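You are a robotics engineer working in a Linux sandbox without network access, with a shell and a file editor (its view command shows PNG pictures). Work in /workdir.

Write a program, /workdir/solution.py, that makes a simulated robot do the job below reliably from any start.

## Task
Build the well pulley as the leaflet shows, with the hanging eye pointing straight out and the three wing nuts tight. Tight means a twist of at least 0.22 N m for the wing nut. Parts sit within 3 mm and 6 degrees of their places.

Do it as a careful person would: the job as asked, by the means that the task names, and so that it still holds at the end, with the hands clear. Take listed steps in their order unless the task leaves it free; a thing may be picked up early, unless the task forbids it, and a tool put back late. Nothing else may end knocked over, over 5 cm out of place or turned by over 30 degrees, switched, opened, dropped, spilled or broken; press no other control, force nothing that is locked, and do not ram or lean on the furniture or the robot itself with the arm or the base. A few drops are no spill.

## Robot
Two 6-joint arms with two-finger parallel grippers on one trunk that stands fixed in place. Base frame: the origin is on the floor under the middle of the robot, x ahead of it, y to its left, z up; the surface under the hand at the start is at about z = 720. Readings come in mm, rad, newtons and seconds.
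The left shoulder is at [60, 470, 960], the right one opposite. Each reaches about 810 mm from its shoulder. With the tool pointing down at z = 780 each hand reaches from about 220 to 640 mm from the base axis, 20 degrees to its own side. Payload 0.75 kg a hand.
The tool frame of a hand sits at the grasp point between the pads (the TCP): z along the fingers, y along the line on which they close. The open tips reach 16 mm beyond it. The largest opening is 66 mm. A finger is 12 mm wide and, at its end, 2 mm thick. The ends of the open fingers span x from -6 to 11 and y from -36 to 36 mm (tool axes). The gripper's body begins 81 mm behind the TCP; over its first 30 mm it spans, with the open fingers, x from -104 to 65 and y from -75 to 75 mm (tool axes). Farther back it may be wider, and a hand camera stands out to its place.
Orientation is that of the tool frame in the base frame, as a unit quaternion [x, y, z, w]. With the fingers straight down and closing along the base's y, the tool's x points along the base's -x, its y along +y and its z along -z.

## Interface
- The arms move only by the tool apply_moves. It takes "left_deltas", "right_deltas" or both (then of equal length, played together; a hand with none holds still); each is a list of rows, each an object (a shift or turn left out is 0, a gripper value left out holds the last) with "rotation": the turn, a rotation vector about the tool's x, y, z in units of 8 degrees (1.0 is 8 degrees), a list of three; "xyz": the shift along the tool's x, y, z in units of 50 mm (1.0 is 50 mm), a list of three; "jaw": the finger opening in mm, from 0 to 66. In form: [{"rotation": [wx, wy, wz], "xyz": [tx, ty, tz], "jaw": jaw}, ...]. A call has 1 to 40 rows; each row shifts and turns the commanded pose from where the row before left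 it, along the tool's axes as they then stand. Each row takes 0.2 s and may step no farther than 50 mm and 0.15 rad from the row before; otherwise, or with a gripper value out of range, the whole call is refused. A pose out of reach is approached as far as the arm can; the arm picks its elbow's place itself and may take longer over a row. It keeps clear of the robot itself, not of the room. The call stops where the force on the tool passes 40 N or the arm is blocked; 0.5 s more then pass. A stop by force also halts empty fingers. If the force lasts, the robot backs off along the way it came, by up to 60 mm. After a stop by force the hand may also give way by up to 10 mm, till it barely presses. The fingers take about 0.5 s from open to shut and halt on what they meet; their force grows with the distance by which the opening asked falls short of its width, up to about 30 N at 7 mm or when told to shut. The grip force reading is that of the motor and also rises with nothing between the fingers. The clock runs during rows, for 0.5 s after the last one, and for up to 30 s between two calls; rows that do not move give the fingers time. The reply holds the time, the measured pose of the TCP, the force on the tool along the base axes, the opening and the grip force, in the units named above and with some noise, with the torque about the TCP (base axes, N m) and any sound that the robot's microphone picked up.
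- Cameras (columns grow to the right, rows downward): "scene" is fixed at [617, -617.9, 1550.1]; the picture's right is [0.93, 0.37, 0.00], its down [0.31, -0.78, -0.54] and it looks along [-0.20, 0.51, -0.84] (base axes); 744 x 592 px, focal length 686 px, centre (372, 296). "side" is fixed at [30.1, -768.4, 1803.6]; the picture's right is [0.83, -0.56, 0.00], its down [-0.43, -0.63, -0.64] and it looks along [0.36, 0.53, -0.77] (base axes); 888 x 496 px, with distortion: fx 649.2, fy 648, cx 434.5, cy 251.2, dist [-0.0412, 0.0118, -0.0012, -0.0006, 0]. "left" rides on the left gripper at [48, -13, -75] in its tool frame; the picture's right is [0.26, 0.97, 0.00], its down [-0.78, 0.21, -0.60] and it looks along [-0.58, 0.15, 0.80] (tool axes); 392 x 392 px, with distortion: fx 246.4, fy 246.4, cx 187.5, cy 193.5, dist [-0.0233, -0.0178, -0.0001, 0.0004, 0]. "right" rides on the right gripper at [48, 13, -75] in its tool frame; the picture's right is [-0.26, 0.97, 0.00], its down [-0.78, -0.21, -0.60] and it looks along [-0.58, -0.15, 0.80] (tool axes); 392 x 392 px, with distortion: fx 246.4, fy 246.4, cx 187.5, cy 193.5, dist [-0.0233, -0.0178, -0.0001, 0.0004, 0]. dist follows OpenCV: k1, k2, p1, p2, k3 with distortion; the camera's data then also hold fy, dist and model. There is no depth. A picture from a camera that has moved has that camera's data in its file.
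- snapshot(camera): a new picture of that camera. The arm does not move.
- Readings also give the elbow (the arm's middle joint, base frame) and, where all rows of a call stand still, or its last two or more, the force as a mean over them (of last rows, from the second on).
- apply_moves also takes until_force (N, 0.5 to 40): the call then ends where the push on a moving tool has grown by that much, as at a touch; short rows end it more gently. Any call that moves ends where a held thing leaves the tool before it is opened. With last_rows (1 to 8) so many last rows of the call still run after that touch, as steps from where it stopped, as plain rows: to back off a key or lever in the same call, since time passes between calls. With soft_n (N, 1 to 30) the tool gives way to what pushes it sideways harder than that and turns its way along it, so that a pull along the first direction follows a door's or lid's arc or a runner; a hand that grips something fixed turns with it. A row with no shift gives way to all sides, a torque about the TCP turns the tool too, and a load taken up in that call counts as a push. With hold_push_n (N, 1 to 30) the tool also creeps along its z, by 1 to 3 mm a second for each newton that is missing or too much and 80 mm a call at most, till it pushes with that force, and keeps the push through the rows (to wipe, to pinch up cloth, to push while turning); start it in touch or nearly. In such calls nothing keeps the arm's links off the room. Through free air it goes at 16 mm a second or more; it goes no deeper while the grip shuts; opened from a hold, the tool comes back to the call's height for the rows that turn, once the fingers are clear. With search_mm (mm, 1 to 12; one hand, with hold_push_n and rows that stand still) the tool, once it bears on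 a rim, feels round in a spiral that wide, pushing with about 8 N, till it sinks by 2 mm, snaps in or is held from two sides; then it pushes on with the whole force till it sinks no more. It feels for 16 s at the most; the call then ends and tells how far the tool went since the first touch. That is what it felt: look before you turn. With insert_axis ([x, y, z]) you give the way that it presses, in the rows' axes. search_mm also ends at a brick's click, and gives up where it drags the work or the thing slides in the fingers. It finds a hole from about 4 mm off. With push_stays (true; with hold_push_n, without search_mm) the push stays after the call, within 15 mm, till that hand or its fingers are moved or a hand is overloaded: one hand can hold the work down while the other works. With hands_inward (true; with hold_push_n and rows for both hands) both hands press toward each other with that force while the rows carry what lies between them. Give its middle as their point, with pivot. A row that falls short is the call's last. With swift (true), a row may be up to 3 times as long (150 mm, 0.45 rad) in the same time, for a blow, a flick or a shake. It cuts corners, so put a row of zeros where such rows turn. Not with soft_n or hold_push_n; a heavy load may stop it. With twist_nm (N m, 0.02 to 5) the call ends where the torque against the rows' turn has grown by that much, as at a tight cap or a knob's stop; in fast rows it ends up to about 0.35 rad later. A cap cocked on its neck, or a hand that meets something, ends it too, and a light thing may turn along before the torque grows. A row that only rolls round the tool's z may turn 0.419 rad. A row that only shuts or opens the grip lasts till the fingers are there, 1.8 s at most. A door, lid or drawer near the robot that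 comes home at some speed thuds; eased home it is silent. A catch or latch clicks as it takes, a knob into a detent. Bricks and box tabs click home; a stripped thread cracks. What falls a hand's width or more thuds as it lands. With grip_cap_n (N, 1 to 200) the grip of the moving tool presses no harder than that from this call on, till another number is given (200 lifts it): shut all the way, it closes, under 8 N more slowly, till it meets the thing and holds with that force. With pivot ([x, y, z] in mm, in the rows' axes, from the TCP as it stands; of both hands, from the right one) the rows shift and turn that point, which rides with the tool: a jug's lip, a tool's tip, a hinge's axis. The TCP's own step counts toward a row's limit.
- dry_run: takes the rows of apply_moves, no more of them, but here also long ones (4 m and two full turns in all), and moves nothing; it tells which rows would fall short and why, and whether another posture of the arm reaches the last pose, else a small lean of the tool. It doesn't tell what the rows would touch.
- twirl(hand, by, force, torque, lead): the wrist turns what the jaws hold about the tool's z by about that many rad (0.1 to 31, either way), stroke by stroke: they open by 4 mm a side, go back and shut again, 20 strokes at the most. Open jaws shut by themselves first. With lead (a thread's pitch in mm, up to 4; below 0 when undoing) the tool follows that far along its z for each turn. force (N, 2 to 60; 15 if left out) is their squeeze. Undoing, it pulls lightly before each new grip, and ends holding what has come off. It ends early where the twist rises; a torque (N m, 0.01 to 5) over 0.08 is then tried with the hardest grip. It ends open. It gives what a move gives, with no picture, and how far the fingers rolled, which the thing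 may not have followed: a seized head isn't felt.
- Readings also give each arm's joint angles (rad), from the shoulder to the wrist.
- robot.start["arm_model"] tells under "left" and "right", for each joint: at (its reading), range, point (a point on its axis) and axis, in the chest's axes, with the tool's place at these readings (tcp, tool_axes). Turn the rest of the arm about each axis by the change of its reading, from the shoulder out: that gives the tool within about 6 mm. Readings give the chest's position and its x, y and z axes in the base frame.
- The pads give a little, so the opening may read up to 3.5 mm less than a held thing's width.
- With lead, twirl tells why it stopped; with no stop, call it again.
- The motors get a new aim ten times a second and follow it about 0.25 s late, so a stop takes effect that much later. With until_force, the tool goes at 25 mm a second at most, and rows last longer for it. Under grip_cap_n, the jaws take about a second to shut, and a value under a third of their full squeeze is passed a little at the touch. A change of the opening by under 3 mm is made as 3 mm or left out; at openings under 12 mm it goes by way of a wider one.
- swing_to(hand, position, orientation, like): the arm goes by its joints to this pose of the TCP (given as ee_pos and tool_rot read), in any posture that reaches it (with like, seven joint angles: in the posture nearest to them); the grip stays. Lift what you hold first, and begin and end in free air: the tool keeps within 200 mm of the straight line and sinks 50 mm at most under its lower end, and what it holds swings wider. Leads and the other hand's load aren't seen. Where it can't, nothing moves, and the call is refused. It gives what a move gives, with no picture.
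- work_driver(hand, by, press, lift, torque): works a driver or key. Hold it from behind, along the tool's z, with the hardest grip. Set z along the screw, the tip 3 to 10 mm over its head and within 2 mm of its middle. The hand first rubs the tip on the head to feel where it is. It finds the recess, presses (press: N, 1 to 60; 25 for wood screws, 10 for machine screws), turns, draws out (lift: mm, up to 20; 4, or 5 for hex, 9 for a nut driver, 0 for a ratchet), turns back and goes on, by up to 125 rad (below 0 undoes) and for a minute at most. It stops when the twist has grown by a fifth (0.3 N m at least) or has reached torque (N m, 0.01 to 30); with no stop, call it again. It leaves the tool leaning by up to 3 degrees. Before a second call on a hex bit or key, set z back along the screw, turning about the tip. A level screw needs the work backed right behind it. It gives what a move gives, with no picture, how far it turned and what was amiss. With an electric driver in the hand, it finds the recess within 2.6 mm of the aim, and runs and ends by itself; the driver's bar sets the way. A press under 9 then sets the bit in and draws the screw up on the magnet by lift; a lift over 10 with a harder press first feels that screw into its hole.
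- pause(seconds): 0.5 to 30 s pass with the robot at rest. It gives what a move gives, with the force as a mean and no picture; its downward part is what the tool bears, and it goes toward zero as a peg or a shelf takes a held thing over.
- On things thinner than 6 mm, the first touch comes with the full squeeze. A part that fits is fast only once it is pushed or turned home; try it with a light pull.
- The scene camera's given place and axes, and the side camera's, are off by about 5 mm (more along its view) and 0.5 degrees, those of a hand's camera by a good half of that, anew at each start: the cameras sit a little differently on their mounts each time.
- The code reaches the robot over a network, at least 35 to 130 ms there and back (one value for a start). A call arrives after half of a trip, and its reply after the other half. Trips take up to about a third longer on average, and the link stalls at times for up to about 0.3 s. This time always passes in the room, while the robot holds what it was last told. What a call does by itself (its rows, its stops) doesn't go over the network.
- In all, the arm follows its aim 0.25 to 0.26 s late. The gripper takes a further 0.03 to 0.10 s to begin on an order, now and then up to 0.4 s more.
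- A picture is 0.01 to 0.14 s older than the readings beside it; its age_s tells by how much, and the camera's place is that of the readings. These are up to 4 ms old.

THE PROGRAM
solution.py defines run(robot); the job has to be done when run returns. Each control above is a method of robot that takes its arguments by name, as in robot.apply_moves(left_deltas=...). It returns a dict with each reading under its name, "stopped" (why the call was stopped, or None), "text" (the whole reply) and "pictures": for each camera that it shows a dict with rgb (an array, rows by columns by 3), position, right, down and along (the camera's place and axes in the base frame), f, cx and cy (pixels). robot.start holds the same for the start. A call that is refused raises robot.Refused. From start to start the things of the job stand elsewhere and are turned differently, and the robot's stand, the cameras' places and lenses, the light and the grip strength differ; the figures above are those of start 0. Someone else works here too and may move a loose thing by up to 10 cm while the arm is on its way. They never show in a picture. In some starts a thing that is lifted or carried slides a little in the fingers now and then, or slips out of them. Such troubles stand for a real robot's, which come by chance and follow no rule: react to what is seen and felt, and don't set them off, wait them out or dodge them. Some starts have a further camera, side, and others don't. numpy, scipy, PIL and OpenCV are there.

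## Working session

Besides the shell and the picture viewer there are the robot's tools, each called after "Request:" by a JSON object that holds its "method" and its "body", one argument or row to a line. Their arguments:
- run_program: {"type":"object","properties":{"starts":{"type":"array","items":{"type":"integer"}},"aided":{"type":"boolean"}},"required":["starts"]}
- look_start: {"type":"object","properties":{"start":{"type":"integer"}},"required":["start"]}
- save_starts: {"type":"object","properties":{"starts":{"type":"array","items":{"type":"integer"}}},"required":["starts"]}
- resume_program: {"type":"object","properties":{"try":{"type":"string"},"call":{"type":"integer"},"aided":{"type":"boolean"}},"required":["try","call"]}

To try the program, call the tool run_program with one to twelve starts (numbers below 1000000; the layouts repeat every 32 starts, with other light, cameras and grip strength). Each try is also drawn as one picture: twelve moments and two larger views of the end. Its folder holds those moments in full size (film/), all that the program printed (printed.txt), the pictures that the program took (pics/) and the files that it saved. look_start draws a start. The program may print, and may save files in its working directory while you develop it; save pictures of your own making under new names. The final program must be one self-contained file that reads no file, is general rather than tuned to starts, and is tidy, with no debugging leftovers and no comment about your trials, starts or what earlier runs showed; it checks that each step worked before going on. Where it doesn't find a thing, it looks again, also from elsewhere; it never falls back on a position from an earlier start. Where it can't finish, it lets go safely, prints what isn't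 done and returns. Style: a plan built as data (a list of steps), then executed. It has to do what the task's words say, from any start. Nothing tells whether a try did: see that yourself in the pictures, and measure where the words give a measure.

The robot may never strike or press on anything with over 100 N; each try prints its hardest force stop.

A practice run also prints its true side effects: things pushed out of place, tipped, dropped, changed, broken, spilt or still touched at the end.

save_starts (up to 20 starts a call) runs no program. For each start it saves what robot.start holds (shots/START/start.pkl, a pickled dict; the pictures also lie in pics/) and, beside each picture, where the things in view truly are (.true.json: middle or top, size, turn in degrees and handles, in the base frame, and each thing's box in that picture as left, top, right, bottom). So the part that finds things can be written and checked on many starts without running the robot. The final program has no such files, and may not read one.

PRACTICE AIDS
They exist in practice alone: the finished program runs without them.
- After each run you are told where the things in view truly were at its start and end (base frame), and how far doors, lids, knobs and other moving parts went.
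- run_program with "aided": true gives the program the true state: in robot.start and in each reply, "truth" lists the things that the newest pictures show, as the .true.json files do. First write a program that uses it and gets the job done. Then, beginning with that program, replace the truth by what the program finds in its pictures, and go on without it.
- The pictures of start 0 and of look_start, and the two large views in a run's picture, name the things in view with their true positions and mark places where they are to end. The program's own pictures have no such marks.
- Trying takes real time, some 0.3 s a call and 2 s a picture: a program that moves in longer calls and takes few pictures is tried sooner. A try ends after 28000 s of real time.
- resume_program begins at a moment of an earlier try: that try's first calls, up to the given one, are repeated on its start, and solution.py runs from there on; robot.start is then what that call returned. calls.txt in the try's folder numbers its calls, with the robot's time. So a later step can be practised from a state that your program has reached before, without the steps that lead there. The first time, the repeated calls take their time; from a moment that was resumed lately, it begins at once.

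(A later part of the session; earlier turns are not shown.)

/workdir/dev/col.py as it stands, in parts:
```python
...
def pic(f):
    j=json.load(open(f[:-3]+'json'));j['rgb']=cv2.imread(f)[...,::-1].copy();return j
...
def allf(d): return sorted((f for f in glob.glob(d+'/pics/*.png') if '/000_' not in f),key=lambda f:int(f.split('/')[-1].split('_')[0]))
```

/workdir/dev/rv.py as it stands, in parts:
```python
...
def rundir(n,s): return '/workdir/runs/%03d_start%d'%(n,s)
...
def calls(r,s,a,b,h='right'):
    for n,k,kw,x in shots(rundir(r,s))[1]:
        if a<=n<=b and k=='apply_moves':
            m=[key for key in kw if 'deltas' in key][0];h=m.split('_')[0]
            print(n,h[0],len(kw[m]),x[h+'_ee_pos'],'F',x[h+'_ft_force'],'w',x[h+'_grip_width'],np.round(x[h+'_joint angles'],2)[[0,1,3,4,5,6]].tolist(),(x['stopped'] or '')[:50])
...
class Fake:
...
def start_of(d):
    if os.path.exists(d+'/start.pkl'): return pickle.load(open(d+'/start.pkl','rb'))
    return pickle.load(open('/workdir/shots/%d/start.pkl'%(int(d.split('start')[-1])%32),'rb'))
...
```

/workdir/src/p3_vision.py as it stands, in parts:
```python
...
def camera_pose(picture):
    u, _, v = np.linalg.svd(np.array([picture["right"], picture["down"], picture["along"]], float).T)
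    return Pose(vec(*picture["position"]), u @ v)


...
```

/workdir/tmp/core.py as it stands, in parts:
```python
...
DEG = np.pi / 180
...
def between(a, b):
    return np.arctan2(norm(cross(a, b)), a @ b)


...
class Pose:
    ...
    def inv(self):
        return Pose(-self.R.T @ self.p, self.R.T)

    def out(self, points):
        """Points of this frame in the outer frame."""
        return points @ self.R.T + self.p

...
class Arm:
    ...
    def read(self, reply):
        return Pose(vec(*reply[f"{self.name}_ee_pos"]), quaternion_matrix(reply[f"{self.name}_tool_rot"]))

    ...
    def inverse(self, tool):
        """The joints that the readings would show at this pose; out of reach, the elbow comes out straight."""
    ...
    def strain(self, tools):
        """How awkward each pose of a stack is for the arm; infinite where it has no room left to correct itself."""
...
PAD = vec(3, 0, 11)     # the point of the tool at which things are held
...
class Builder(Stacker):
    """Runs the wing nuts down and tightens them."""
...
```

View /workdir/tmp/b.png

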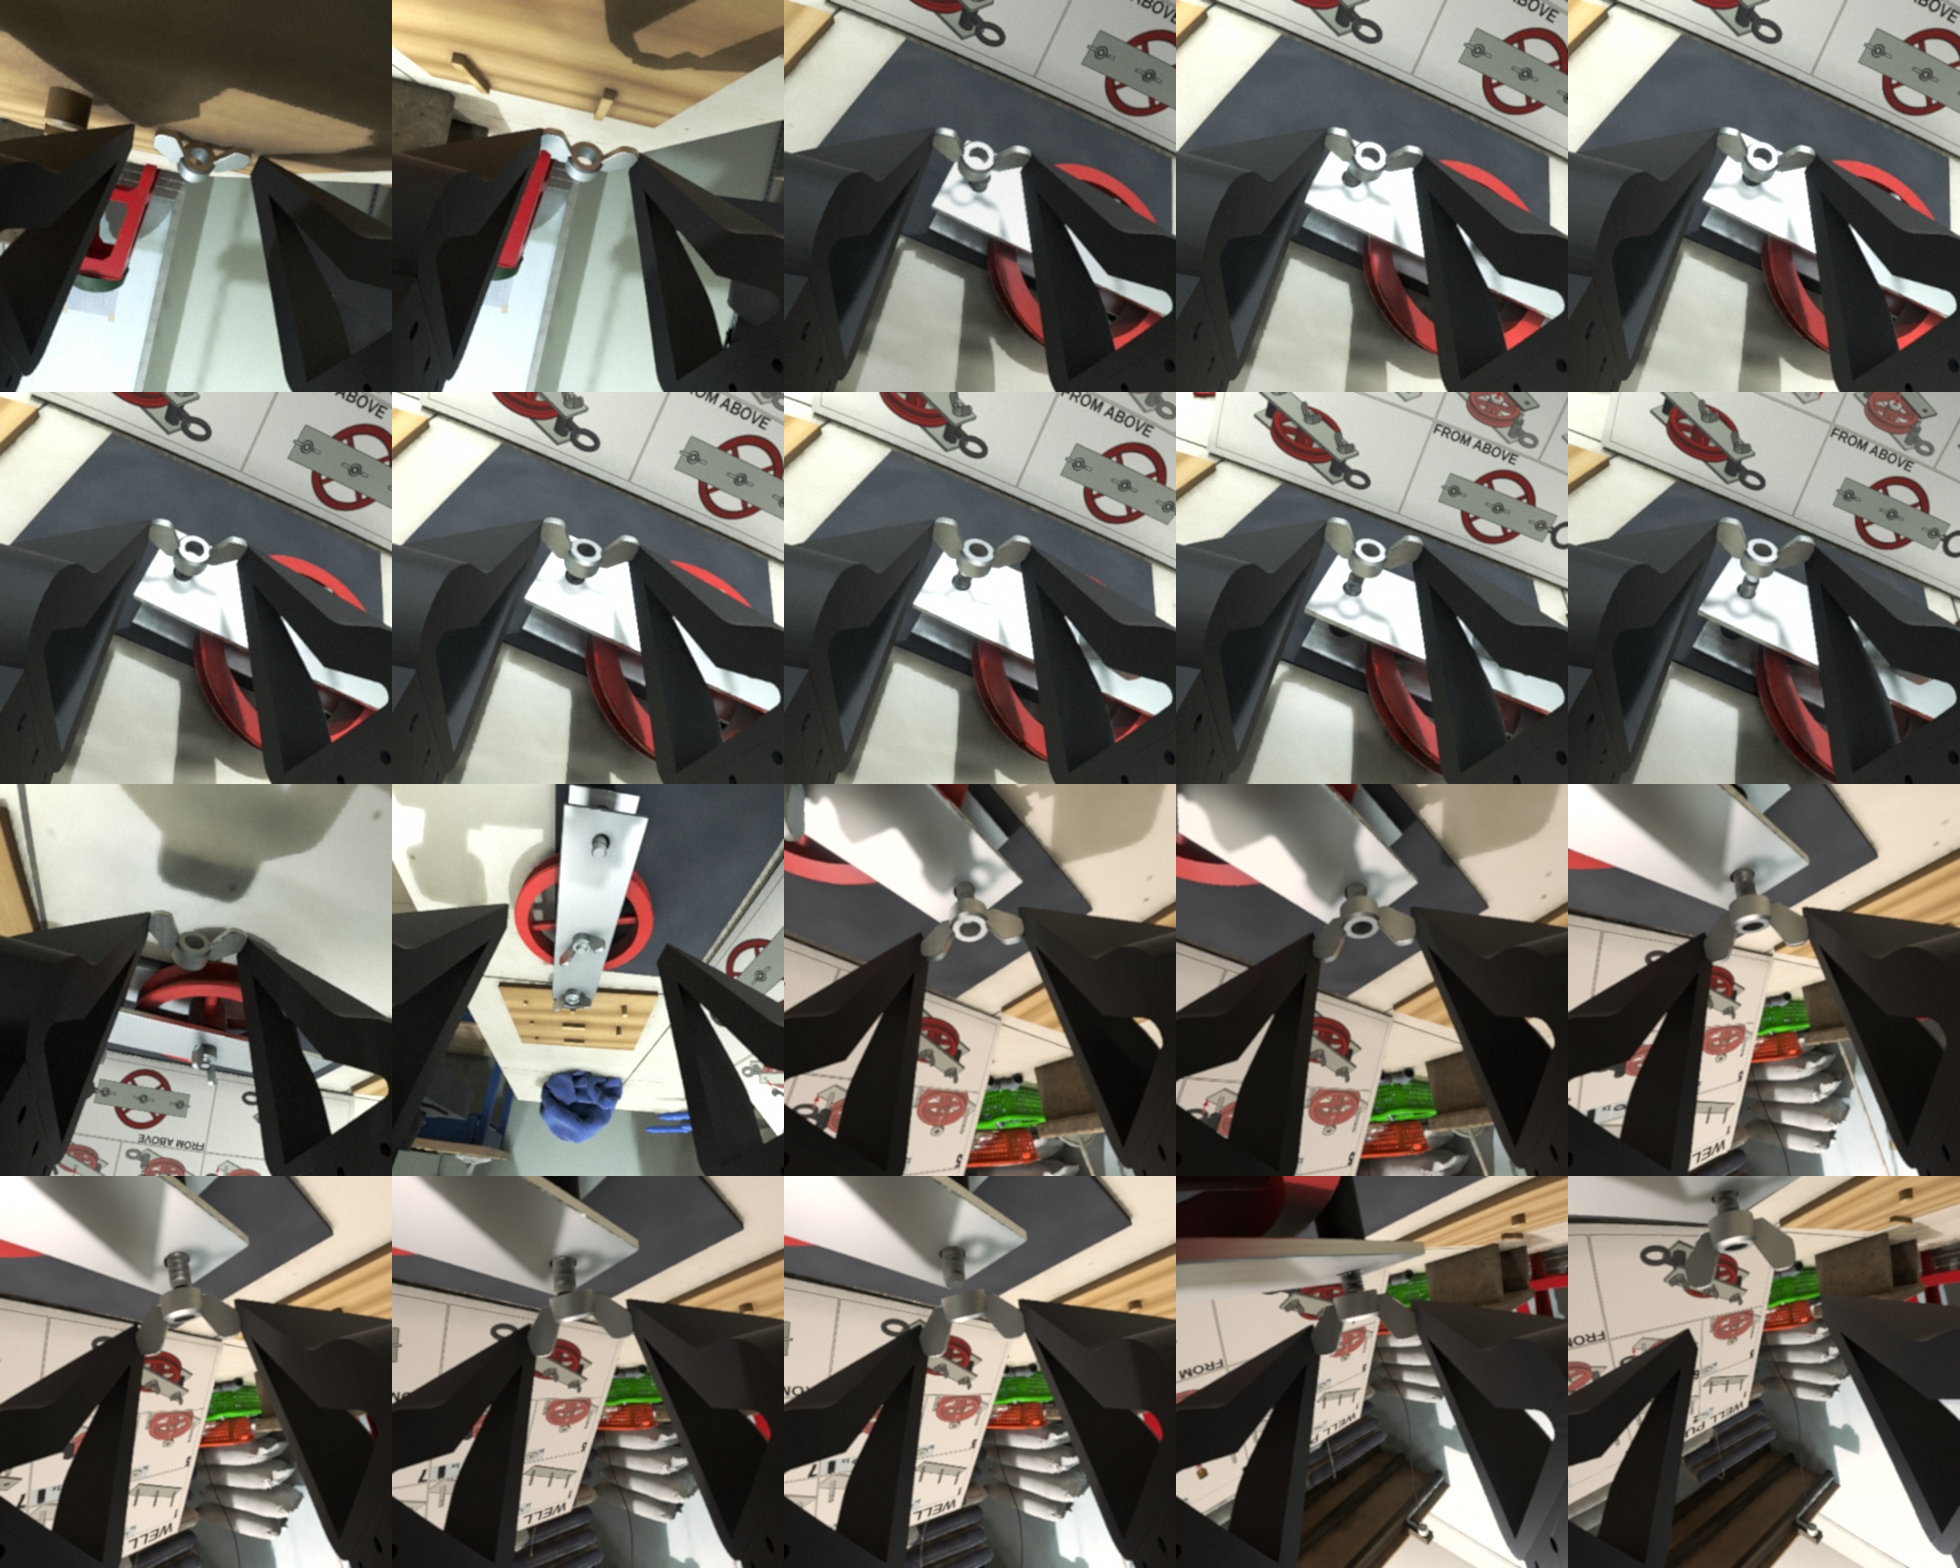

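```bash
cd /workdir/dev; python3 - <<'E'
from col import *
np.set_printoptions(precision=2)
d=rundir(32,340);F=allf(d);rig=Builder(Fake(start_of(d)))
for i in (242,247,249,250,251,252,253,277,290,291,292):
    h=rig.hands[F[i].split('_')[-1][:-4]];t=camera_pose(pic(F[i]))@h.mount.inv();q=h.inverse(t)
    print(i,F[i].split('/')[-1],t.out(PAD).round(1),'tilt %.0f'%(between(t.axis,-Z)/DEG),q,h.strain(t))
C=open(d+'/calls.txt').read().splitlines();print(C[1268:1310])
E
cat ../tmp/q53_?.txt | wc -l
```

```text
242 1267_left.png [416.6  53.2 805.9] tilt 62 [-1.21  1.09  1.21  1.26  1.18  0.96] 1.9155610905797913
247 1305_left.png [418.8  46.7 800.8] tilt 65 [-1.22  1.14  1.17  1.31  1.2   0.92] 2.0934924025015245
249 1320_left.png [420.1  46.6 800. ] tilt 68 [-1.23  1.16  1.17  1.37  1.23  0.86] 2.350465292247552
250 1322_left.png [419.9  45.3 807.2] tilt 68 [-1.23  1.14  1.18  1.36  1.23  0.88] 2.3394674557355106
251 1332_left.png [415.4  42.7 810.5] tilt 78 [-1.26  1.22  1.15  1.5   1.36  0.79] 3.143113335281292
252 1334_left.png [416.6  45.5 810.1] tilt 78 [-1.25  1.22  1.15  1.49  1.36  0.75] 3.1220581986244396
253 1343_left.png [324.3 -53.2 773.9] tilt 13 [-1.17  1.19  0.69  0.23  1.19 -1.28] 0.09210706049599544
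277 1465_right.png [414.7  52.5 802.9] tilt 20 [0.96 1.13 0.74 0.05 0.93 0.04] 0.19260960595122925
290 1563_right.png [420.3  59.7 792.5] tilt 45 [ 1.04  1.01  1.2  -0.86  0.26  1.01] inf
291 1565_right.png [419.1  60.1 796.9] tilt 45 [ 1.04  1.    1.2  -0.84  0.27  0.99] 10.423995874522566
292 1578_right.png [420.1  44.  785.7] tilt 67 [ 1.03  1.04  1.48 -2.76  0.57  2.98] inf
['1269 1968.9 s apply_moves', '1270 1969.0 s snapshot', '1271 1970.1 s apply_moves', '1272 1970.2 s snapshot', '1273 1971.3 s apply_moves', '1274 1972.3 s apply_moves', '1275 1973.3 s apply_moves', '1276 1974.4 s apply_moves', '1277 1976.8 s apply_moves', '1278 1979.2 s apply_moves', '1279 1988.0 s apply_moves', '1280 1989.4 s apply_moves', '1281 1989.5 s snapshot', '1282 1992.5 s apply_moves', '1283 1993.5 s apply_moves', '1284 1994.5 s apply_moves', '1285 1995.5 s apply_moves', '1286 1996.4 s apply_moves', '1287 1997.4 s apply_moves', '1288 1998.4 s apply_moves', '1289 1999.4 s apply_moves', '1290 2000.4 s apply_moves', '1291 2002.0 s apply_moves', '1292 2005.0 s apply_moves', '1293 2010.5 s apply_moves', '1294 2010.6 s snapshot', '1295 2012.7 s apply_moves', '1296 2012.8 s snapshot', '1297 2017.0 s apply_moves', '1298 2017.0 s snapshot', '1299 2025.8 s apply_moves', '1300 2027.0 s apply_moves', '1301 2033.6 s apply_moves', '1302 2033.7 s snapshot', '1303 2044.4 s apply_moves', '1304 2044.5 s snapshot', '1305 2046.4 s apply_moves', '1306 2046.5 s snapshot', '1307 2047.6 s apply_moves', '1308 2048.7 s apply_moves', '1309 2049.7 s apply_moves', '1310 2050.7 s apply_moves']
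24
```

```bash
cd /workdir; pgrep -af q53; tail -n 40 tmp/q53_0.txt; echo; tail -n 40 tmp/q53_1.txt; wc -l src/*.py
```

```text
348 none [0.59, 0.09] KeyError('second raster')  [[1.0, 1.0, 1.0], [1.0, 1.0, 1.0]]
348 colour [0.62, 0.57, 0.72]  stud 0.37/0.16 dril 0.29/0.12 whee 0.36/0.05 eye 0.28/0.05 wash 0.30/0.08 bush 0.14/0.09 slee 0.23/0.06 nut 0.19/0.07 [[1.15, 0.97, 0.88], [1.07, 0.99, 0.94]]
348 full [0.62, 0.57, 0.72]  stud 0.36/0.16 dril 0.29/0.12 whee 0.36/0.08 eye 0.28/0.04 wash 0.30/0.07 bush 0.16/0.08 slee 0.23/0.05 nut 0.19/0.07 [[1.11, 0.94, 0.85], [1.07, 0.99, 0.94]]
340 none [0.61, 0.5, 0.59]  stud 0.23/0.10 dril 0.28/0.12 whee 0.38/0.00 eye 0.25/0.07 wash 0.33/0.07 bush 0.30/0.05 slee 0.22/0.05 nut 0.18/0.07 [[1.0, 1.0, 1.0], [1.0, 1.0, 1.0]]
340 colour [0.61, 0.64, 0.6]  stud 0.23/0.11 dril 0.29/0.11 whee 0.38/0.00 eye 0.26/0.07 wash 0.33/0.08 bush 0.29/0.04 slee 0.22/0.05 nut 0.17/0.06 [[1.05, 1.0, 0.95], [0.98, 1.01, 1.0]]
340 full [0.61, 0.63, 0.64]  stud 0.23/0.09 dril 0.28/0.14 whee 0.38/0.00 eye 0.27/0.07 wash 0.34/0.09 bush 0.30/0.05 slee 0.22/0.05 nut 0.17/0.07 [[0.89, 0.85, 0.81], [0.92, 0.96, 0.95]]
327 none [0.63, 0.46, 0.78]  stud 0.33/0.10 dril 0.29/0.12 whee 0.34/0.06 eye 0.26/0.04 wash 0.35/0.10 bush 0.31/0.12 slee 0.32/0.03 nut 0.18/0.08 [[1.0, 1.0, 1.0], [1.0, 1.0, 1.0]]
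327 colour [0.64, 0.5, 0.8]  stud 0.33/0.11 dril 0.29/0.12 whee 0.34/0.06 eye 0.25/0.04 wash 0.36/0.06 bush 0.31/0.12 slee 0.31/0.02 nut 0.18/0.07 [[1.03, 1.0, 0.97], [1.02, 1.01, 0.97]]
327 full [0.64, 0.5, 0.8]  stud 0.33/0.11 dril 0.29/0.12 whee 0.34/-0.07 eye 0.26/0.04 wash 0.35/0.06 bush 0.31/0.12 slee 0.31/0.02 nut 0.18/0.08 [[1.01, 0.99, 0.96], [0.96, 0.95, 0.91]]
323 none [0.61, 0.66, 0.7]  stud 0.32/0.10 dril 0.28/0.16 whee 0.39/-0.02 eye 0.31/0.06 wash 0.33/0.12 bush 0.25/0.14 slee 0.34/0.04 nut 0.20/0.06 [[1.0, 1.0, 1.0], [1.0, 1.0, 1.0]]
323 colour [0.61, 0.7, 0.71]  stud 0.33/0.10 dril 0.28/0.17 whee 0.39/0.01 eye 0.31/0.06 wash 0.33/0.12 bush 0.27/0.14 slee 0.34/0.05 nut 0.19/0.07 [[1.01, 1.0, 0.98], [1.0, 1.01, 0.99]]
323 full [0.61, 0.73, 0.72]  stud 0.32/0.11 dril 0.28/0.17 whee 0.39/-0.02 eye 0.30/0.06 wash 0.34/0.11 bush 0.26/0.14 slee 0.34/0.04 nut 0.21/0.06 [[1.27, 1.26, 1.23], [1.08, 1.08, 1.06]]
201 none [0.62, 0.41, 0.6]  stud 0.32/0.10 dril 0.28/0.11 whee 0.37/0.07 eye 0.30/0.05 wash 0.31/0.08 bush 0.27/0.05 slee 0.24/0.08 nut 0.17/0.06 [[1.0, 1.0, 1.0], [1.0, 1.0, 1.0]]
201 colour [0.68, 0.58, 0.63]  stud 0.33/0.05 dril 0.29/0.10 whee 0.37/0.09 eye 0.28/0.05 wash 0.33/0.07 bush 0.29/0.04 slee 0.25/0.06 nut 0.17/0.06 [[1.05, 1.0, 0.94], [1.04, 1.0, 0.96]]

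341 none [0.72, 0.66, 0.71]  stud 0.34/0.06 dril 0.29/0.09 whee 0.37/-0.03 eye 0.21/0.07 wash 0.35/0.07 bush 0.19/0.10 slee 0.31/0.00 nut 0.21/0.07 [[1.0, 1.0, 1.0], [1.0, 1.0, 1.0]]
341 colour [0.72, 0.66, 0.69]  stud 0.34/0.11 dril 0.29/0.09 whee 0.37/-0.04 eye 0.22/0.07 wash 0.33/0.08 bush 0.19/0.10 slee 0.32/0.00 nut 0.21/0.07 [[1.0, 1.0, 1.0], [0.99, 1.0, 1.01]]
341 full [0.72, 0.67, 0.69]  stud 0.34/0.11 dril 0.29/0.11 whee 0.37/-0.04 eye 0.23/0.07 wash 0.34/0.07 bush 0.18/0.10 slee 0.32/0.00 nut 0.21/0.07 [[1.07, 1.06, 1.06], [0.97, 0.99, 0.99]]
337 none [0.74, 0.36, 0.74]  stud 0.39/0.17 dril 0.25/0.09 whee 0.36/0.13 eye 0.23/0.10 wash 0.30/0.09 bush 0.28/0.05 slee 0.19/0.07 nut 0.24/0.08 [[1.0, 1.0, 1.0], [1.0, 1.0, 1.0]]
337 colour [0.76, 0.39, 0.74]  stud 0.40/0.16 dril 0.26/0.09 whee 0.36/0.13 eye 0.23/0.10 wash 0.30/0.11 bush 0.30/0.06 slee 0.18/0.06 nut 0.23/0.07 [[1.04, 0.98, 0.98], [1.06, 0.98, 0.96]]
337 full [0.76, 0.39, 0.77]  stud 0.39/0.16 dril 0.26/0.08 whee 0.36/0.13 eye 0.26/0.12 wash 0.31/0.08 bush 0.29/0.07 slee 0.21/0.05 nut 0.24/0.08 [[0.99, 0.93, 0.93], [0.93, 0.86, 0.84]]
324 none [0.62, 0.6, 0.83]  stud 0.30/0.06 dril 0.28/0.13 whee 0.35/0.02 eye 0.18/0.05 wash 0.32/0.04 bush 0.22/0.09 slee 0.17/0.00 nut 0.16/0.05 [[1.0, 1.0, 1.0], [1.0, 1.0, 1.0]]
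324 colour [0.62, 0.57, 0.83]  stud 0.31/0.13 dril 0.27/0.10 whee 0.35/0.01 eye 0.21/0.05 wash 0.32/0.06 bush 0.22/0.08 slee 0.18/0.02 nut 0.17/0.05 [[0.97, 0.99, 1.04], [0.95, 0.99, 1.06]]
324 full [0.62, 0.57, 0.84]  stud 0.31/0.12 dril 0.27/0.10 whee 0.36/0.02 eye 0.21/0.05 wash 0.32/0.06 bush 0.20/0.08 slee 0.18/0.02 nut 0.17/0.05 [[0.94, 0.96, 1.01], [0.99, 1.03, 1.1]]
320 none [0.47, 0.62, 0.79]  stud 0.34/0.12 dril 0.27/0.10 whee 0.36/-0.02 eye 0.34/0.09 wash 0.30/0.09 bush 0.29/0.14 slee 0.40/0.06 nut 0.18/0.06 [[1.0, 1.0, 1.0], [1.0, 1.0, 1.0]]
320 colour [0.49, 0.63, 0.8]  stud 0.34/0.12 dril 0.27/0.11 whee 0.36/-0.02 eye 0.33/0.08 wash 0.30/0.09 bush 0.30/0.14 slee 0.39/0.06 nut 0.18/0.07 [[1.01, 0.99, 0.99], [1.02, 1.0, 0.98]]
320 full [0.49, 0.64, 0.8]  stud 0.34/0.11 dril 0.27/0.11 whee 0.36/0.04 eye 0.33/0.08 wash 0.31/0.09 bush 0.30/0.14 slee 0.39/0.05 nut 0.18/0.07 [[1.09, 1.07, 1.07], [1.02, 1.0, 0.98]]
   303 src/p1_geometry.py
   127 src/p2_arm.py
   472 src/p3_vision.py
   206 src/p4_motion.py
   325 src/p5_planning.py
   278 src/p6_finding.py
   318 src/p7_scout.py
   244 src/p8_handling.py
   343 src/p9a_building.py
   154 src/p9b_screwing.py
    68 src/p9c_plan.py
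  2838 total
```

```bash
cd /workdir; cat src/p1_geometry.py src/p2_arm.py
```

```text
"""Builds the well pulley with two arms.

The hand cameras fit the outlines of known shapes. One Kalman filter holds the places of all things and the
errors of both arms, so that every picture also calibrates the arm that took it. Lengths are in mm, angles in rad.
"""
import os

os.environ.setdefault("OPENBLAS_NUM_THREADS", "1")

from contextlib import suppress
from copy import copy
from dataclasses import dataclass
from functools import cached_property

import cv2
import numpy as np
from scipy.spatial import ConvexHull, cKDTree

cv2.setNumThreads(1)

# ---------------------------------------------------------------------------------------------------- geometry

DEG = np.pi / 180
X, Y, Z = np.eye(3)
TABLE = 720.0
norm = np.linalg.norm


def vec(*values):
    return np.array(values, float)


def unit(v):
    return v / np.maximum(norm(v, axis=-1, keepdims=True), 1e-12)


def cross(a, b):
    return a[..., [1, 2, 0]] * b[..., [2, 0, 1]] - a[..., [2, 0, 1]] * b[..., [1, 2, 0]]


def skew(v):
    return np.array([[0, -v[2], v[1]], [v[2], 0, -v[0]], [-v[1], v[0], 0]])


def rot(v):
    """The rotation matrix of a rotation vector."""
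    return cv2.Rodrigues(np.array(v, float))[0]


def rotvec(R):
    """The rotation vector of a rotation matrix."""
    w = vec(R[2, 1] - R[1, 2], R[0, 2] - R[2, 0], R[1, 0] - R[0, 1]) / 2
    sine, cosine = norm(w), (np.trace(R) - 1) / 2
    if sine < 1e-4:
        return w if cosine > 0 else cv2.Rodrigues(R)[0].ravel()
    return w * np.arctan2(sine, cosine) / sine


def wrap(angle, period=2 * np.pi):
    return (angle + period / 2) % period - period / 2


def heading(v):
    return np.arctan2(v[1], v[0])


def level(angle):
    return vec(np.cos(angle), np.sin(angle), 0)


def between(a, b):
    return np.arctan2(norm(cross(a, b)), a @ b)


def swing(a, b):
    """The shortest rotation that takes direction a to direction b."""
    axis = cross(a, b)
    if norm(axis) < 1e-9:
        axis = cross(a, X if abs(a[0]) < 0.9 else Y)
    return rot(unit(axis) * between(a, b))


def quaternion_matrix(quat):
    x, y, z, w = unit(vec(*quat))
    return np.eye(3) + 2 * w * skew((x, y, z)) + 2 * skew((x, y, z)) @ skew((x, y, z))


@dataclass(frozen=True)
class Pose:
    """A frame, or a stack of frames."""
    p: np.ndarray
    R: np.ndarray

    def __matmul__(self, other):
        return Pose(self.p + (self.R @ other.p[..., None])[..., 0], self.R @ other.R)

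    def __getitem__(self, index):
        return Pose(self.p[index], self.R[index])

    def inv(self):
        return Pose(-self.R.T @ self.p, self.R.T)

    def out(self, points):
        """Points of this frame in the outer frame."""
        return points @ self.R.T + self.p

    def into(self, points):
        return (points - self.p) @ self.R

    def shifted(self, by):
        return Pose(self.p + by, self.R)

    def turned(self, R, about=None):
        about = self.p if about is None else about
        return Pose(about + R @ (self.p - about), R @ self.R)

    def nudged(self, twist):
        return Pose(self.p + twist[:3], rot(twist[3:]) @ self.R)

    def toward(self, other, share):
        return Pose(self.p + (other.p - self.p) * share, rot(rotvec(other.R @ self.R.T) * share) @ self.R)

    @property
    def axis(self):
        return self.R[..., 2]

    @property
    def yaw(self):
        return heading(self.R[:, 0])

    @property
    def tilt(self):
        return between(self.axis, Z)


def flat(p, yaw=0.0):
    return Pose(vec(*p), rot(Z * yaw))


def stack(poses):
    return Pose(np.array([pose.p for pose in poses]), np.array([pose.R for pose in poses]))


def box(size, centre):
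    return vec(*centre) + np.array([(i, j, k) for i in (-1, 1) for j in (-1, 1) for k in (-1, 1)]) * vec(*size) / 2


def lathe(profile, at=(0, 0), sides=24):
    """The corners of a solid of revolution with this (radius, height) profile."""
    a = np.arange(sides) * 2 * np.pi / sides
    grow = 2 / (1 + np.cos(np.pi / sides))
    return np.vstack([np.c_[at[0] + grow * r * np.cos(a), at[1] + grow * r * np.sin(a), np.full(sides, z)]
                      for r, z in profile])


def rod(a, b, radius, sides=8):
    a, b = vec(*a), vec(*b)
    return Pose(a, swing(Z, unit(b - a))).out(lathe([(radius, 0), (radius, norm(b - a))], sides=sides))


def circle(centre, radius, step=1.5):
    """Points and tangents along a level circle."""
    a = np.linspace(0, 2 * np.pi, max(14, int(2 * np.pi * radius / step)), endpoint=False)
    return (vec(*centre) + radius * np.c_[np.cos(a), np.sin(a), 0 * a], np.c_[-np.sin(a), np.cos(a), 0 * a])


def line(a, b, step=1.5):
    a, b = vec(*a), vec(*b)
    n = max(1, int(norm(b - a) / step))
    return a + np.outer((np.arange(n) + 0.5) / n, b - a), np.tile(unit(b - a), (n, 1))


class Shape:
    """A rigid shape: convex solids, round holes (centre, radius, facing) and round wires (curve, radius).

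    `fillers` are further solids that hide and collide but have no outline of their own; `hollows` are solids
    that have an outline but hide nothing.
    """

    def __init__(self, solids, holes=(), wires=(), fillers=(), hollows=(), step=1.5, creases=True):
        self.corners = np.vstack([*solids, *fillers, *hollows])
        self.centre = (self.corners.max(0) + self.corners.min(0)) / 2
        self.radius = norm(self.corners - self.centre, axis=1).max()
        self.solids = [*solids, *fillers]
        planes = [np.unique(ConvexHull(solid).equations.round(4), axis=0) for solid in self.solids]
        self.planes, self.planes_by_solid = np.vstack(planes), planes
        self.first_plane = np.cumsum([0] + [len(p) for p in planes[:-1]])
        rows = [row for solid in (*solids, *hollows) for row in self._edges(solid, step)]
        for centre, radius, facing in holes:
            points, tangents = circle(centre, radius, min(step, 1.5))
            rows += [(p, t, Z * facing, Z * 0, 2 * np.pi * radius / len(points)) for p, t in zip(points, tangents)]
        self.points, self.tangents, self.face_a, self.face_b, self.lengths = map(np.array, zip(*rows))
        self.rim = ~self.face_b.any(1)
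        self.crease = ((self.face_a * self.face_b).sum(1) < 0.6) & creases
        self.wires = wires
        cloud = np.vstack([self.corners, *([row[0] for row in self._edges(solid, 2 * step)] for solid in self.solids)])
        self.cloud = cloud[np.unique(np.rint(cloud / min(2 * step, 5)), axis=0, return_index=True)[1]]

    @staticmethod
    def _edges(solid, step):
        hull = ConvexHull(solid)
        for i, triangle in enumerate(hull.simplices):
            for k, j in enumerate(hull.neighbors[i]):
                a, b = hull.equations[i, :3], hull.equations[j, :3]
                if j > i and a @ b < 0.99999:
                    ends = solid[np.delete(triangle, k)]
                    points, tangents = line(*ends, step)
                    yield from ((p, t, a, b, norm(ends[1] - ends[0]) / len(points)) for p, t in zip(points, tangents))

    def distance(self, points):
        """About how far points lie outside the shape; below zero inside."""
        heights = points @ self.planes[:, :3].T + self.planes[:, 3]
        return np.maximum.reduceat(heights, self.first_plane, axis=1).min(1)

    def hides(self, points, eye, grow=-0.15):
        """Which points the shape hides from an eye."""
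        hidden = np.zeros(len(points), bool)
        way = eye - points
        along = np.clip(((self.centre - points) * way).sum(1) / (way * way).sum(1), 0, 1)
        near = norm(points + way * along[:, None] - self.centre, axis=1) < self.radius + max(grow, 0)
        if near.any():
            heights = points[near] @ self.planes[:, :3].T + self.planes[:, 3] - grow
            slopes = way[near] @ self.planes[:, :3].T
            meets = -heights / np.where(slopes == 0, 1e-9, slopes)
            enters = np.maximum.reduceat(np.where(slopes < 0, meets, 0), self.first_plane, axis=1)
            leaves = np.minimum.reduceat(np.where(slopes >= 0, meets, 1), self.first_plane, axis=1)
            hidden[near] = (np.maximum(enters, 0) < np.minimum(leaves, 1)).any(1)
        return hidden

    def outline(self, eye):
        """The edges that an eye sees: points, tangents, outward directions (zero on creases) and lengths."""
        sight = eye - self.points
        a, b = (sight * self.face_a).sum(1) > 0, (sight * self.face_b).sum(1) > 0
        i = np.flatnonzero(np.where(self.rim, a, (a != b) | (a & self.crease)))
        outward = (self.face_a[i] + self.face_b[i]) * ((a != b) & ~self.rim)[i, None]
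        parts = [(self.points[i], self.tangents[i], outward, self.lengths[i])]
        for (points, tangents), radius in self.wires:
            side = unit(cross(tangents, eye - points))
            lengths = np.full(len(points), norm(points[1] - points[0]))
            parts += [(points + s * radius * side, tangents, s * side, lengths) for s in (-1, 1)]
        parts = [np.concatenate(column) for column in zip(*parts)]
        seen = ~self.hides(parts[0], eye, -0.4 if self.wires else -0.15)
        return [column[seen] for column in parts]


# ------------------------------------------------------------------------------------------------------- the kit

PITCH = 75.0          # from stud to stud
STUD_TOP = 55.0       # heights over the foot of the studded strap
PLATE = 4.0
EYE_REACH = 43.3      # from the axis of the eye's tube to the middle of its ring
WING = [(6.0, 2.0), (11.0, 2.0), (19.7, 10.9), (19.9, 17.2), (17.5, 19.9), (12.3, 19.9), (6.3, 9.0)]


def tube(radius, length, bore):
    return Shape([lathe([(radius, 0), (radius, length)])], [((0, 0, length), bore, 1), ((0, 0, 0), bore, -1)])


def ring_of_rods(centre, radius, thickness, count):
    corners = [vec(*centre) + radius * level(a) for a in np.linspace(0, 2 * np.pi, count + 1)]
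    return [rod(a, b, thickness, 6) for a, b in zip(corners, corners[1:])]


def wheel_shape():
    ends = np.linspace(0, 2 * np.pi, 17)
    rim = [np.array([r * level(a) + Z * z for r in (45.9, 56) for a in pair for z in (4, 22)])
           for pair in zip(ends, ends[1:])]
    spokes = [(level(a) * 16 + Z * 13, level(a) * 44 + Z * 13) for a in (np.arange(4) + 0.5) * np.pi / 2]
    holes = [((0, 0, 13 + facing * half), r, facing) for facing in (1, -1) for r, half in ((8.2, 13), (45, 9.1))]
    return Shape([lathe([(15, 0), (15, 26)])], holes, [(line(a, b, 3), 3.3) for a, b in spokes],
                 rim + [rod(a, b, 3.1, 6) for a, b in spokes], [lathe([(56, 4), (56, 22.2)], sides=48)], step=3)


def peg(x, y, radius, top):
    return lathe([(radius, 9), (radius, top)], (x, y), 10)


SHAPES = {
    "mat": Shape([box((270, 160, 5), (0, 0, 2.5))], step=6, creases=False),
    "parts board": Shape([box((180, 210, 9), (0, 0, 4.5))], step=5, fillers=[
        *(peg(x, -72, 3, 15) for x in (-58, 0, 58)), peg(-58, -5, 3.2, 25), peg(-58, 65, 3.2, 25), peg(0, 65, 3.2, 25),
        *(solid for x in (0, 58) for solid in (box((9, 36, 8), (x, -5, 13)), peg(x, -5, 3.2, 20.5)))]),
    "wheel board": Shape([box((220, 210, 9), (0, 0, 4.5))], step=5, fillers=[
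        peg(45, 0, 5, 19), *(box((56, 8, 8), (-70, y, 13)) for y in (-50, 50))]),
    "leaflet": Shape([np.array([(x, y, z) for x in (-211, 211) for y, z in ((0, 0), (155, 268), (197, 0))])], step=8),
    "stand": Shape([box((200, 1300, 120), (95, 0, 60))], step=10),
    "clutter": Shape([np.array([(x, y, z) for x in (-300, 300) for y, z in ((0, 0), (60, 150), (300, 150), (300, 0))])],
                     step=10),
    "studded strap": Shape([box((180, 44, PLATE), (0, 0, PLATE / 2))] + [
        lathe([(4, PLATE), (4, STUD_TOP - 1.3), (3.1, STUD_TOP)], (x, 0), 16) for x in (-PITCH, 0, PITCH)], step=2),
    "drilled strap": Shape([box((180, 44, PLATE), (0, 0, PLATE / 2))], [
        ((x, 0, z), 5, facing) for x in (-PITCH, 0, PITCH) for z, facing in ((PLATE, 1), (0, -1))], step=2),
    "washer": tube(14, 4, 4.6),
    "bush": tube(7.9, 27, 4.6),
    "sleeve": tube(8, 35, 4.8),
    "wheel": wheel_shape(),
    "eye": Shape([lathe([(10.4, 0), (10.4, 35)])], [((0, 0, 35), 4.8, 1), ((0, 0, 0), 4.8, -1)],
                 [(circle((EYE_REACH, 0, 17.5), 18, 2.5), 3.8), (line((11, 0, 17.5), (21, 0, 17.5), 2), 4.8)],
                 ring_of_rods((EYE_REACH, 0, 17.5), 18, 3.3, 12) + [rod((9, 0, 17.5), (24, 0, 17.5), 4.5)]),
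    "nut": Shape([lathe([(8, 0), (7, 9)])] + [
        np.array([(s * x, y, z) for x, z in WING for y in (-1.6, 1.6)]) for s in (-1, 1)],
        [((0, 0, 9), 4.1, 1), ((0, 0, 0), 4.1, -1)]),
}


# ------------------------------------------------------------------------------------------------------ the arms

DOWN = np.diag([-1.0, 1.0, -1.0])


def hand_axes(yaw, tilt=0.0, lean=0.0):
    """Fingers down with the camera looking along yaw; tilt lifts the tips that way, lean lifts them to the left."""
    return rot(Z * yaw) @ rot(-Y * tilt) @ rot(X * lean) @ DOWN


def finger_solids(side):
    """One finger of the shut gripper in tool axes."""
    blade = [(-1.5, 0, 16), (8, 0, 16), (-1.5, 2, 16), (8, 2, 16), (-17, 0, -52), (22, 0, -52),
             (-17, 22, -52), (22, 22, -52)]
    root = box((42, 34, 38), (3, 17, -62))
    return [np.array(blade, float) * (1, side, 1), root * (1, side, 1)]


FINGERS = {side: Shape(finger_solids(side)) for side in (-1, 1)}
BODY = Shape([box((56, 150, 32), (0, 0, -96)), box((50, 70, 45), (40, 0, -103)), box((90, 56, 55), (-60, 0, -122)),
              rod((0, 0, -110), (0, 0, -235), 42)], step=8)


class Arm:
    """The geometry of one arm. Joints: waist, shoulder, elbow, forearm roll, wrist pitch, wrist roll."""

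    LOW = vec(-2.6, -0.9, 0.26, -2.9, 0.25, -2.98)
    HIGH = vec(2.6, 1.39, 2.7, 2.9, 2.12, 2.98)
    # How far each error of the arm is expected to lie from zero.
    SPREAD = np.r_[vec(1.5, 0.6, 0.7, 3.8, 1.8, 3.0) * DEG,      # joint offsets
                   vec(0.3, 0.3, 0.3) * DEG,                      # sag of shoulder, elbow and wrist
                   5.0, 2.0, 1.0, vec(0.15, 0.15) * DEG,          # place and lean of the base
                   1.0, 1.0,                                      # lengths of the links
                   vec(0.4, 0.4, 0.4), vec(0.1, 0.1, 0.1) * DEG,  # what is left, which changes as the arm moves
                   vec(2, 2, 2), vec(0.3, 0.3, 0.3) * DEG]        # the camera on its mount
    REST, MOUNT = slice(16, 22), slice(22, 28)

    def __init__(self, start, name):
        model = start["arm_model"][name]
        points = np.array(model["point"])
        self.name = name
        self.shoulder = vec(*start["chest position"]) + points[1] @ np.array(start["chest axes"])
        self.upper, self.fore = norm(points[3] - points[1]), norm(points[5] - points[3])
        self.palm = norm(model["tcp"] - points[5])
        self.mount = self.read(start).inv() @ camera_pose(start["pictures"][name])
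        self.errors = np.zeros(len(self.SPREAD))

    def read(self, reply):
        return Pose(vec(*reply[f"{self.name}_ee_pos"]), quaternion_matrix(reply[f"{self.name}_tool_rot"]))

    def chain(self, q):
        """The tool's pose, and a point on and the direction of each joint's axis."""
        waist = rot(Z * q[0])
        upper, fore = waist @ rot(Y * q[1]), waist @ rot(Y * (q[1] + q[2]))
        pitched = fore @ rot(Z * q[3]) @ rot(Y * q[4])
        elbow = self.shoulder + self.upper * upper[:, 2]
        wrist = elbow + self.fore * fore[:, 2]
        tool = Pose(wrist + self.palm * pitched[:, 2], pitched @ rot(Z * q[5]))
        return (tool, np.array([self.shoulder, self.shoulder, elbow, wrist, wrist, wrist]),
                np.array([Z, waist[:, 1], waist[:, 1], fore[:, 2], pitched[:, 1], pitched[:, 2]]))

    def forward(self, q):
        return self.chain(q)[0]

    def inverse(self, tool):
        """The joints that the readings would show at this pose; out of reach, the elbow comes out straight."""
        x, y, z = np.moveaxis(tool.p - self.palm * tool.axis - self.shoulder, -1, 0)
        cosine = (x * x + y * y + z * z - self.upper ** 2 - self.fore ** 2) / (2 * self.upper * self.fore)
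        waist, elbow = np.arctan2(y, x), np.arccos(np.clip(cosine, -1, 1))
        shoulder = (np.arctan2(np.hypot(x, y), z)
                    - np.arctan2(self.fore * np.sin(elbow), self.upper + self.fore * np.cos(elbow)))
        side = np.stack([-np.sin(waist), np.cos(waist), 0 * x], -1)
        fore = np.sin(shoulder + elbow)[..., None] * cross(side, Z) + np.cos(shoulder + elbow)[..., None] * Z
        W = np.stack([cross(side, fore), side, fore], -2) @ tool.R
        return np.stack([waist, shoulder, elbow, np.arctan2(W[..., 1, 2], W[..., 0, 2]),
                         np.arccos(np.clip(W[..., 2, 2], -1, 1)), np.arctan2(W[..., 2, 1], -W[..., 2, 0])], -1)

    @staticmethod
    def load(q):
        """Gravity's torque on shoulder, elbow and wrist, as shares of the greatest."""
        wrist = np.sin(q[1] + q[2]) * np.cos(q[4]) + np.cos(q[1] + q[2]) * np.sin(q[4]) * np.cos(q[3])
        elbow = 0.8 * np.sin(q[1] + q[2]) + 0.2 * wrist
        return vec(0.6 * np.sin(q[1]) + 0.4 * elbow, elbow, wrist)

    def offsets(self, q):
        offsets = self.errors[:6].copy()
        offsets[[1, 2, 4]] += self.errors[6:9] * self.load(q)
        return offsets

    def true(self, q, twists=False):
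        """Where the tool truly is at these readings; with twists, also how that changes with each error."""
        tool, points, axes = self.chain(q + self.offsets(q))
        joints = np.vstack([cross(axes, tool.p - points).T, axes.T])
        small = np.zeros((6, 13))
        small[:3, :3] = np.eye(3)
        small[:, 3:5] = np.vstack([-skew(tool.p - self.shoulder), np.eye(3)])[:, :2]
        small[:3, 5], small[:3, 6] = unit(points[2] - points[1]), axes[3]
        small[:, 7:] = np.eye(6)
        tool = tool.nudged(small @ self.errors[9:22])
        return (tool, np.hstack([joints, joints[:, [1, 2, 4]] * self.load(q), small])) if twists else tool

    def true_mount(self):
        return self.mount.nudged(self.errors[self.MOUNT])

    def solve(self, tool):
        """The readings at which the tool truly has this pose."""
        aim = tool
        for _ in range(3):
            q = self.inverse(aim)
            q = q - self.offsets(q)
            aim = tool @ self.true(q).inv() @ aim if q[2] > 0.1 else aim
        return q

    def reaches(self, q):
        return bool(np.all(q >= self.LOW) and np.all(q <= self.HIGH))

    def strain(self, tools):
        """How awkward each pose of a stack is for the arm; infinite where it has no room left to correct itself."""
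        q = self.inverse(tools) - self.errors[:6]
        spare = np.minimum((q - self.LOW) / vec(0.05, 0.05, 0.13, 0.3, 0.07, 0.12),
                           (self.HIGH - q) / vec(0.05, 0.03, 0.1, 0.3, 0.1, 0.12)).min(-1)
        over = np.maximum(0, np.stack([1.5 * (0.7 - q[..., 2]), 2.5 * (0.55 - q[..., 4]), 2 * (q[..., 4] - 1.8),
                                       0.6 * (np.abs(q[..., 3]) - 1.3), 0.3 * (np.abs(q[..., 5]) - 1.6), 12 * (1 - spare)]))
        tilts = np.arccos(np.clip(-tools.axis[..., 2], -1, 1))
        return np.where(spare > 0.25, (tilts / (45 * DEG)) ** 2 + over.sum(0), np.inf)
```

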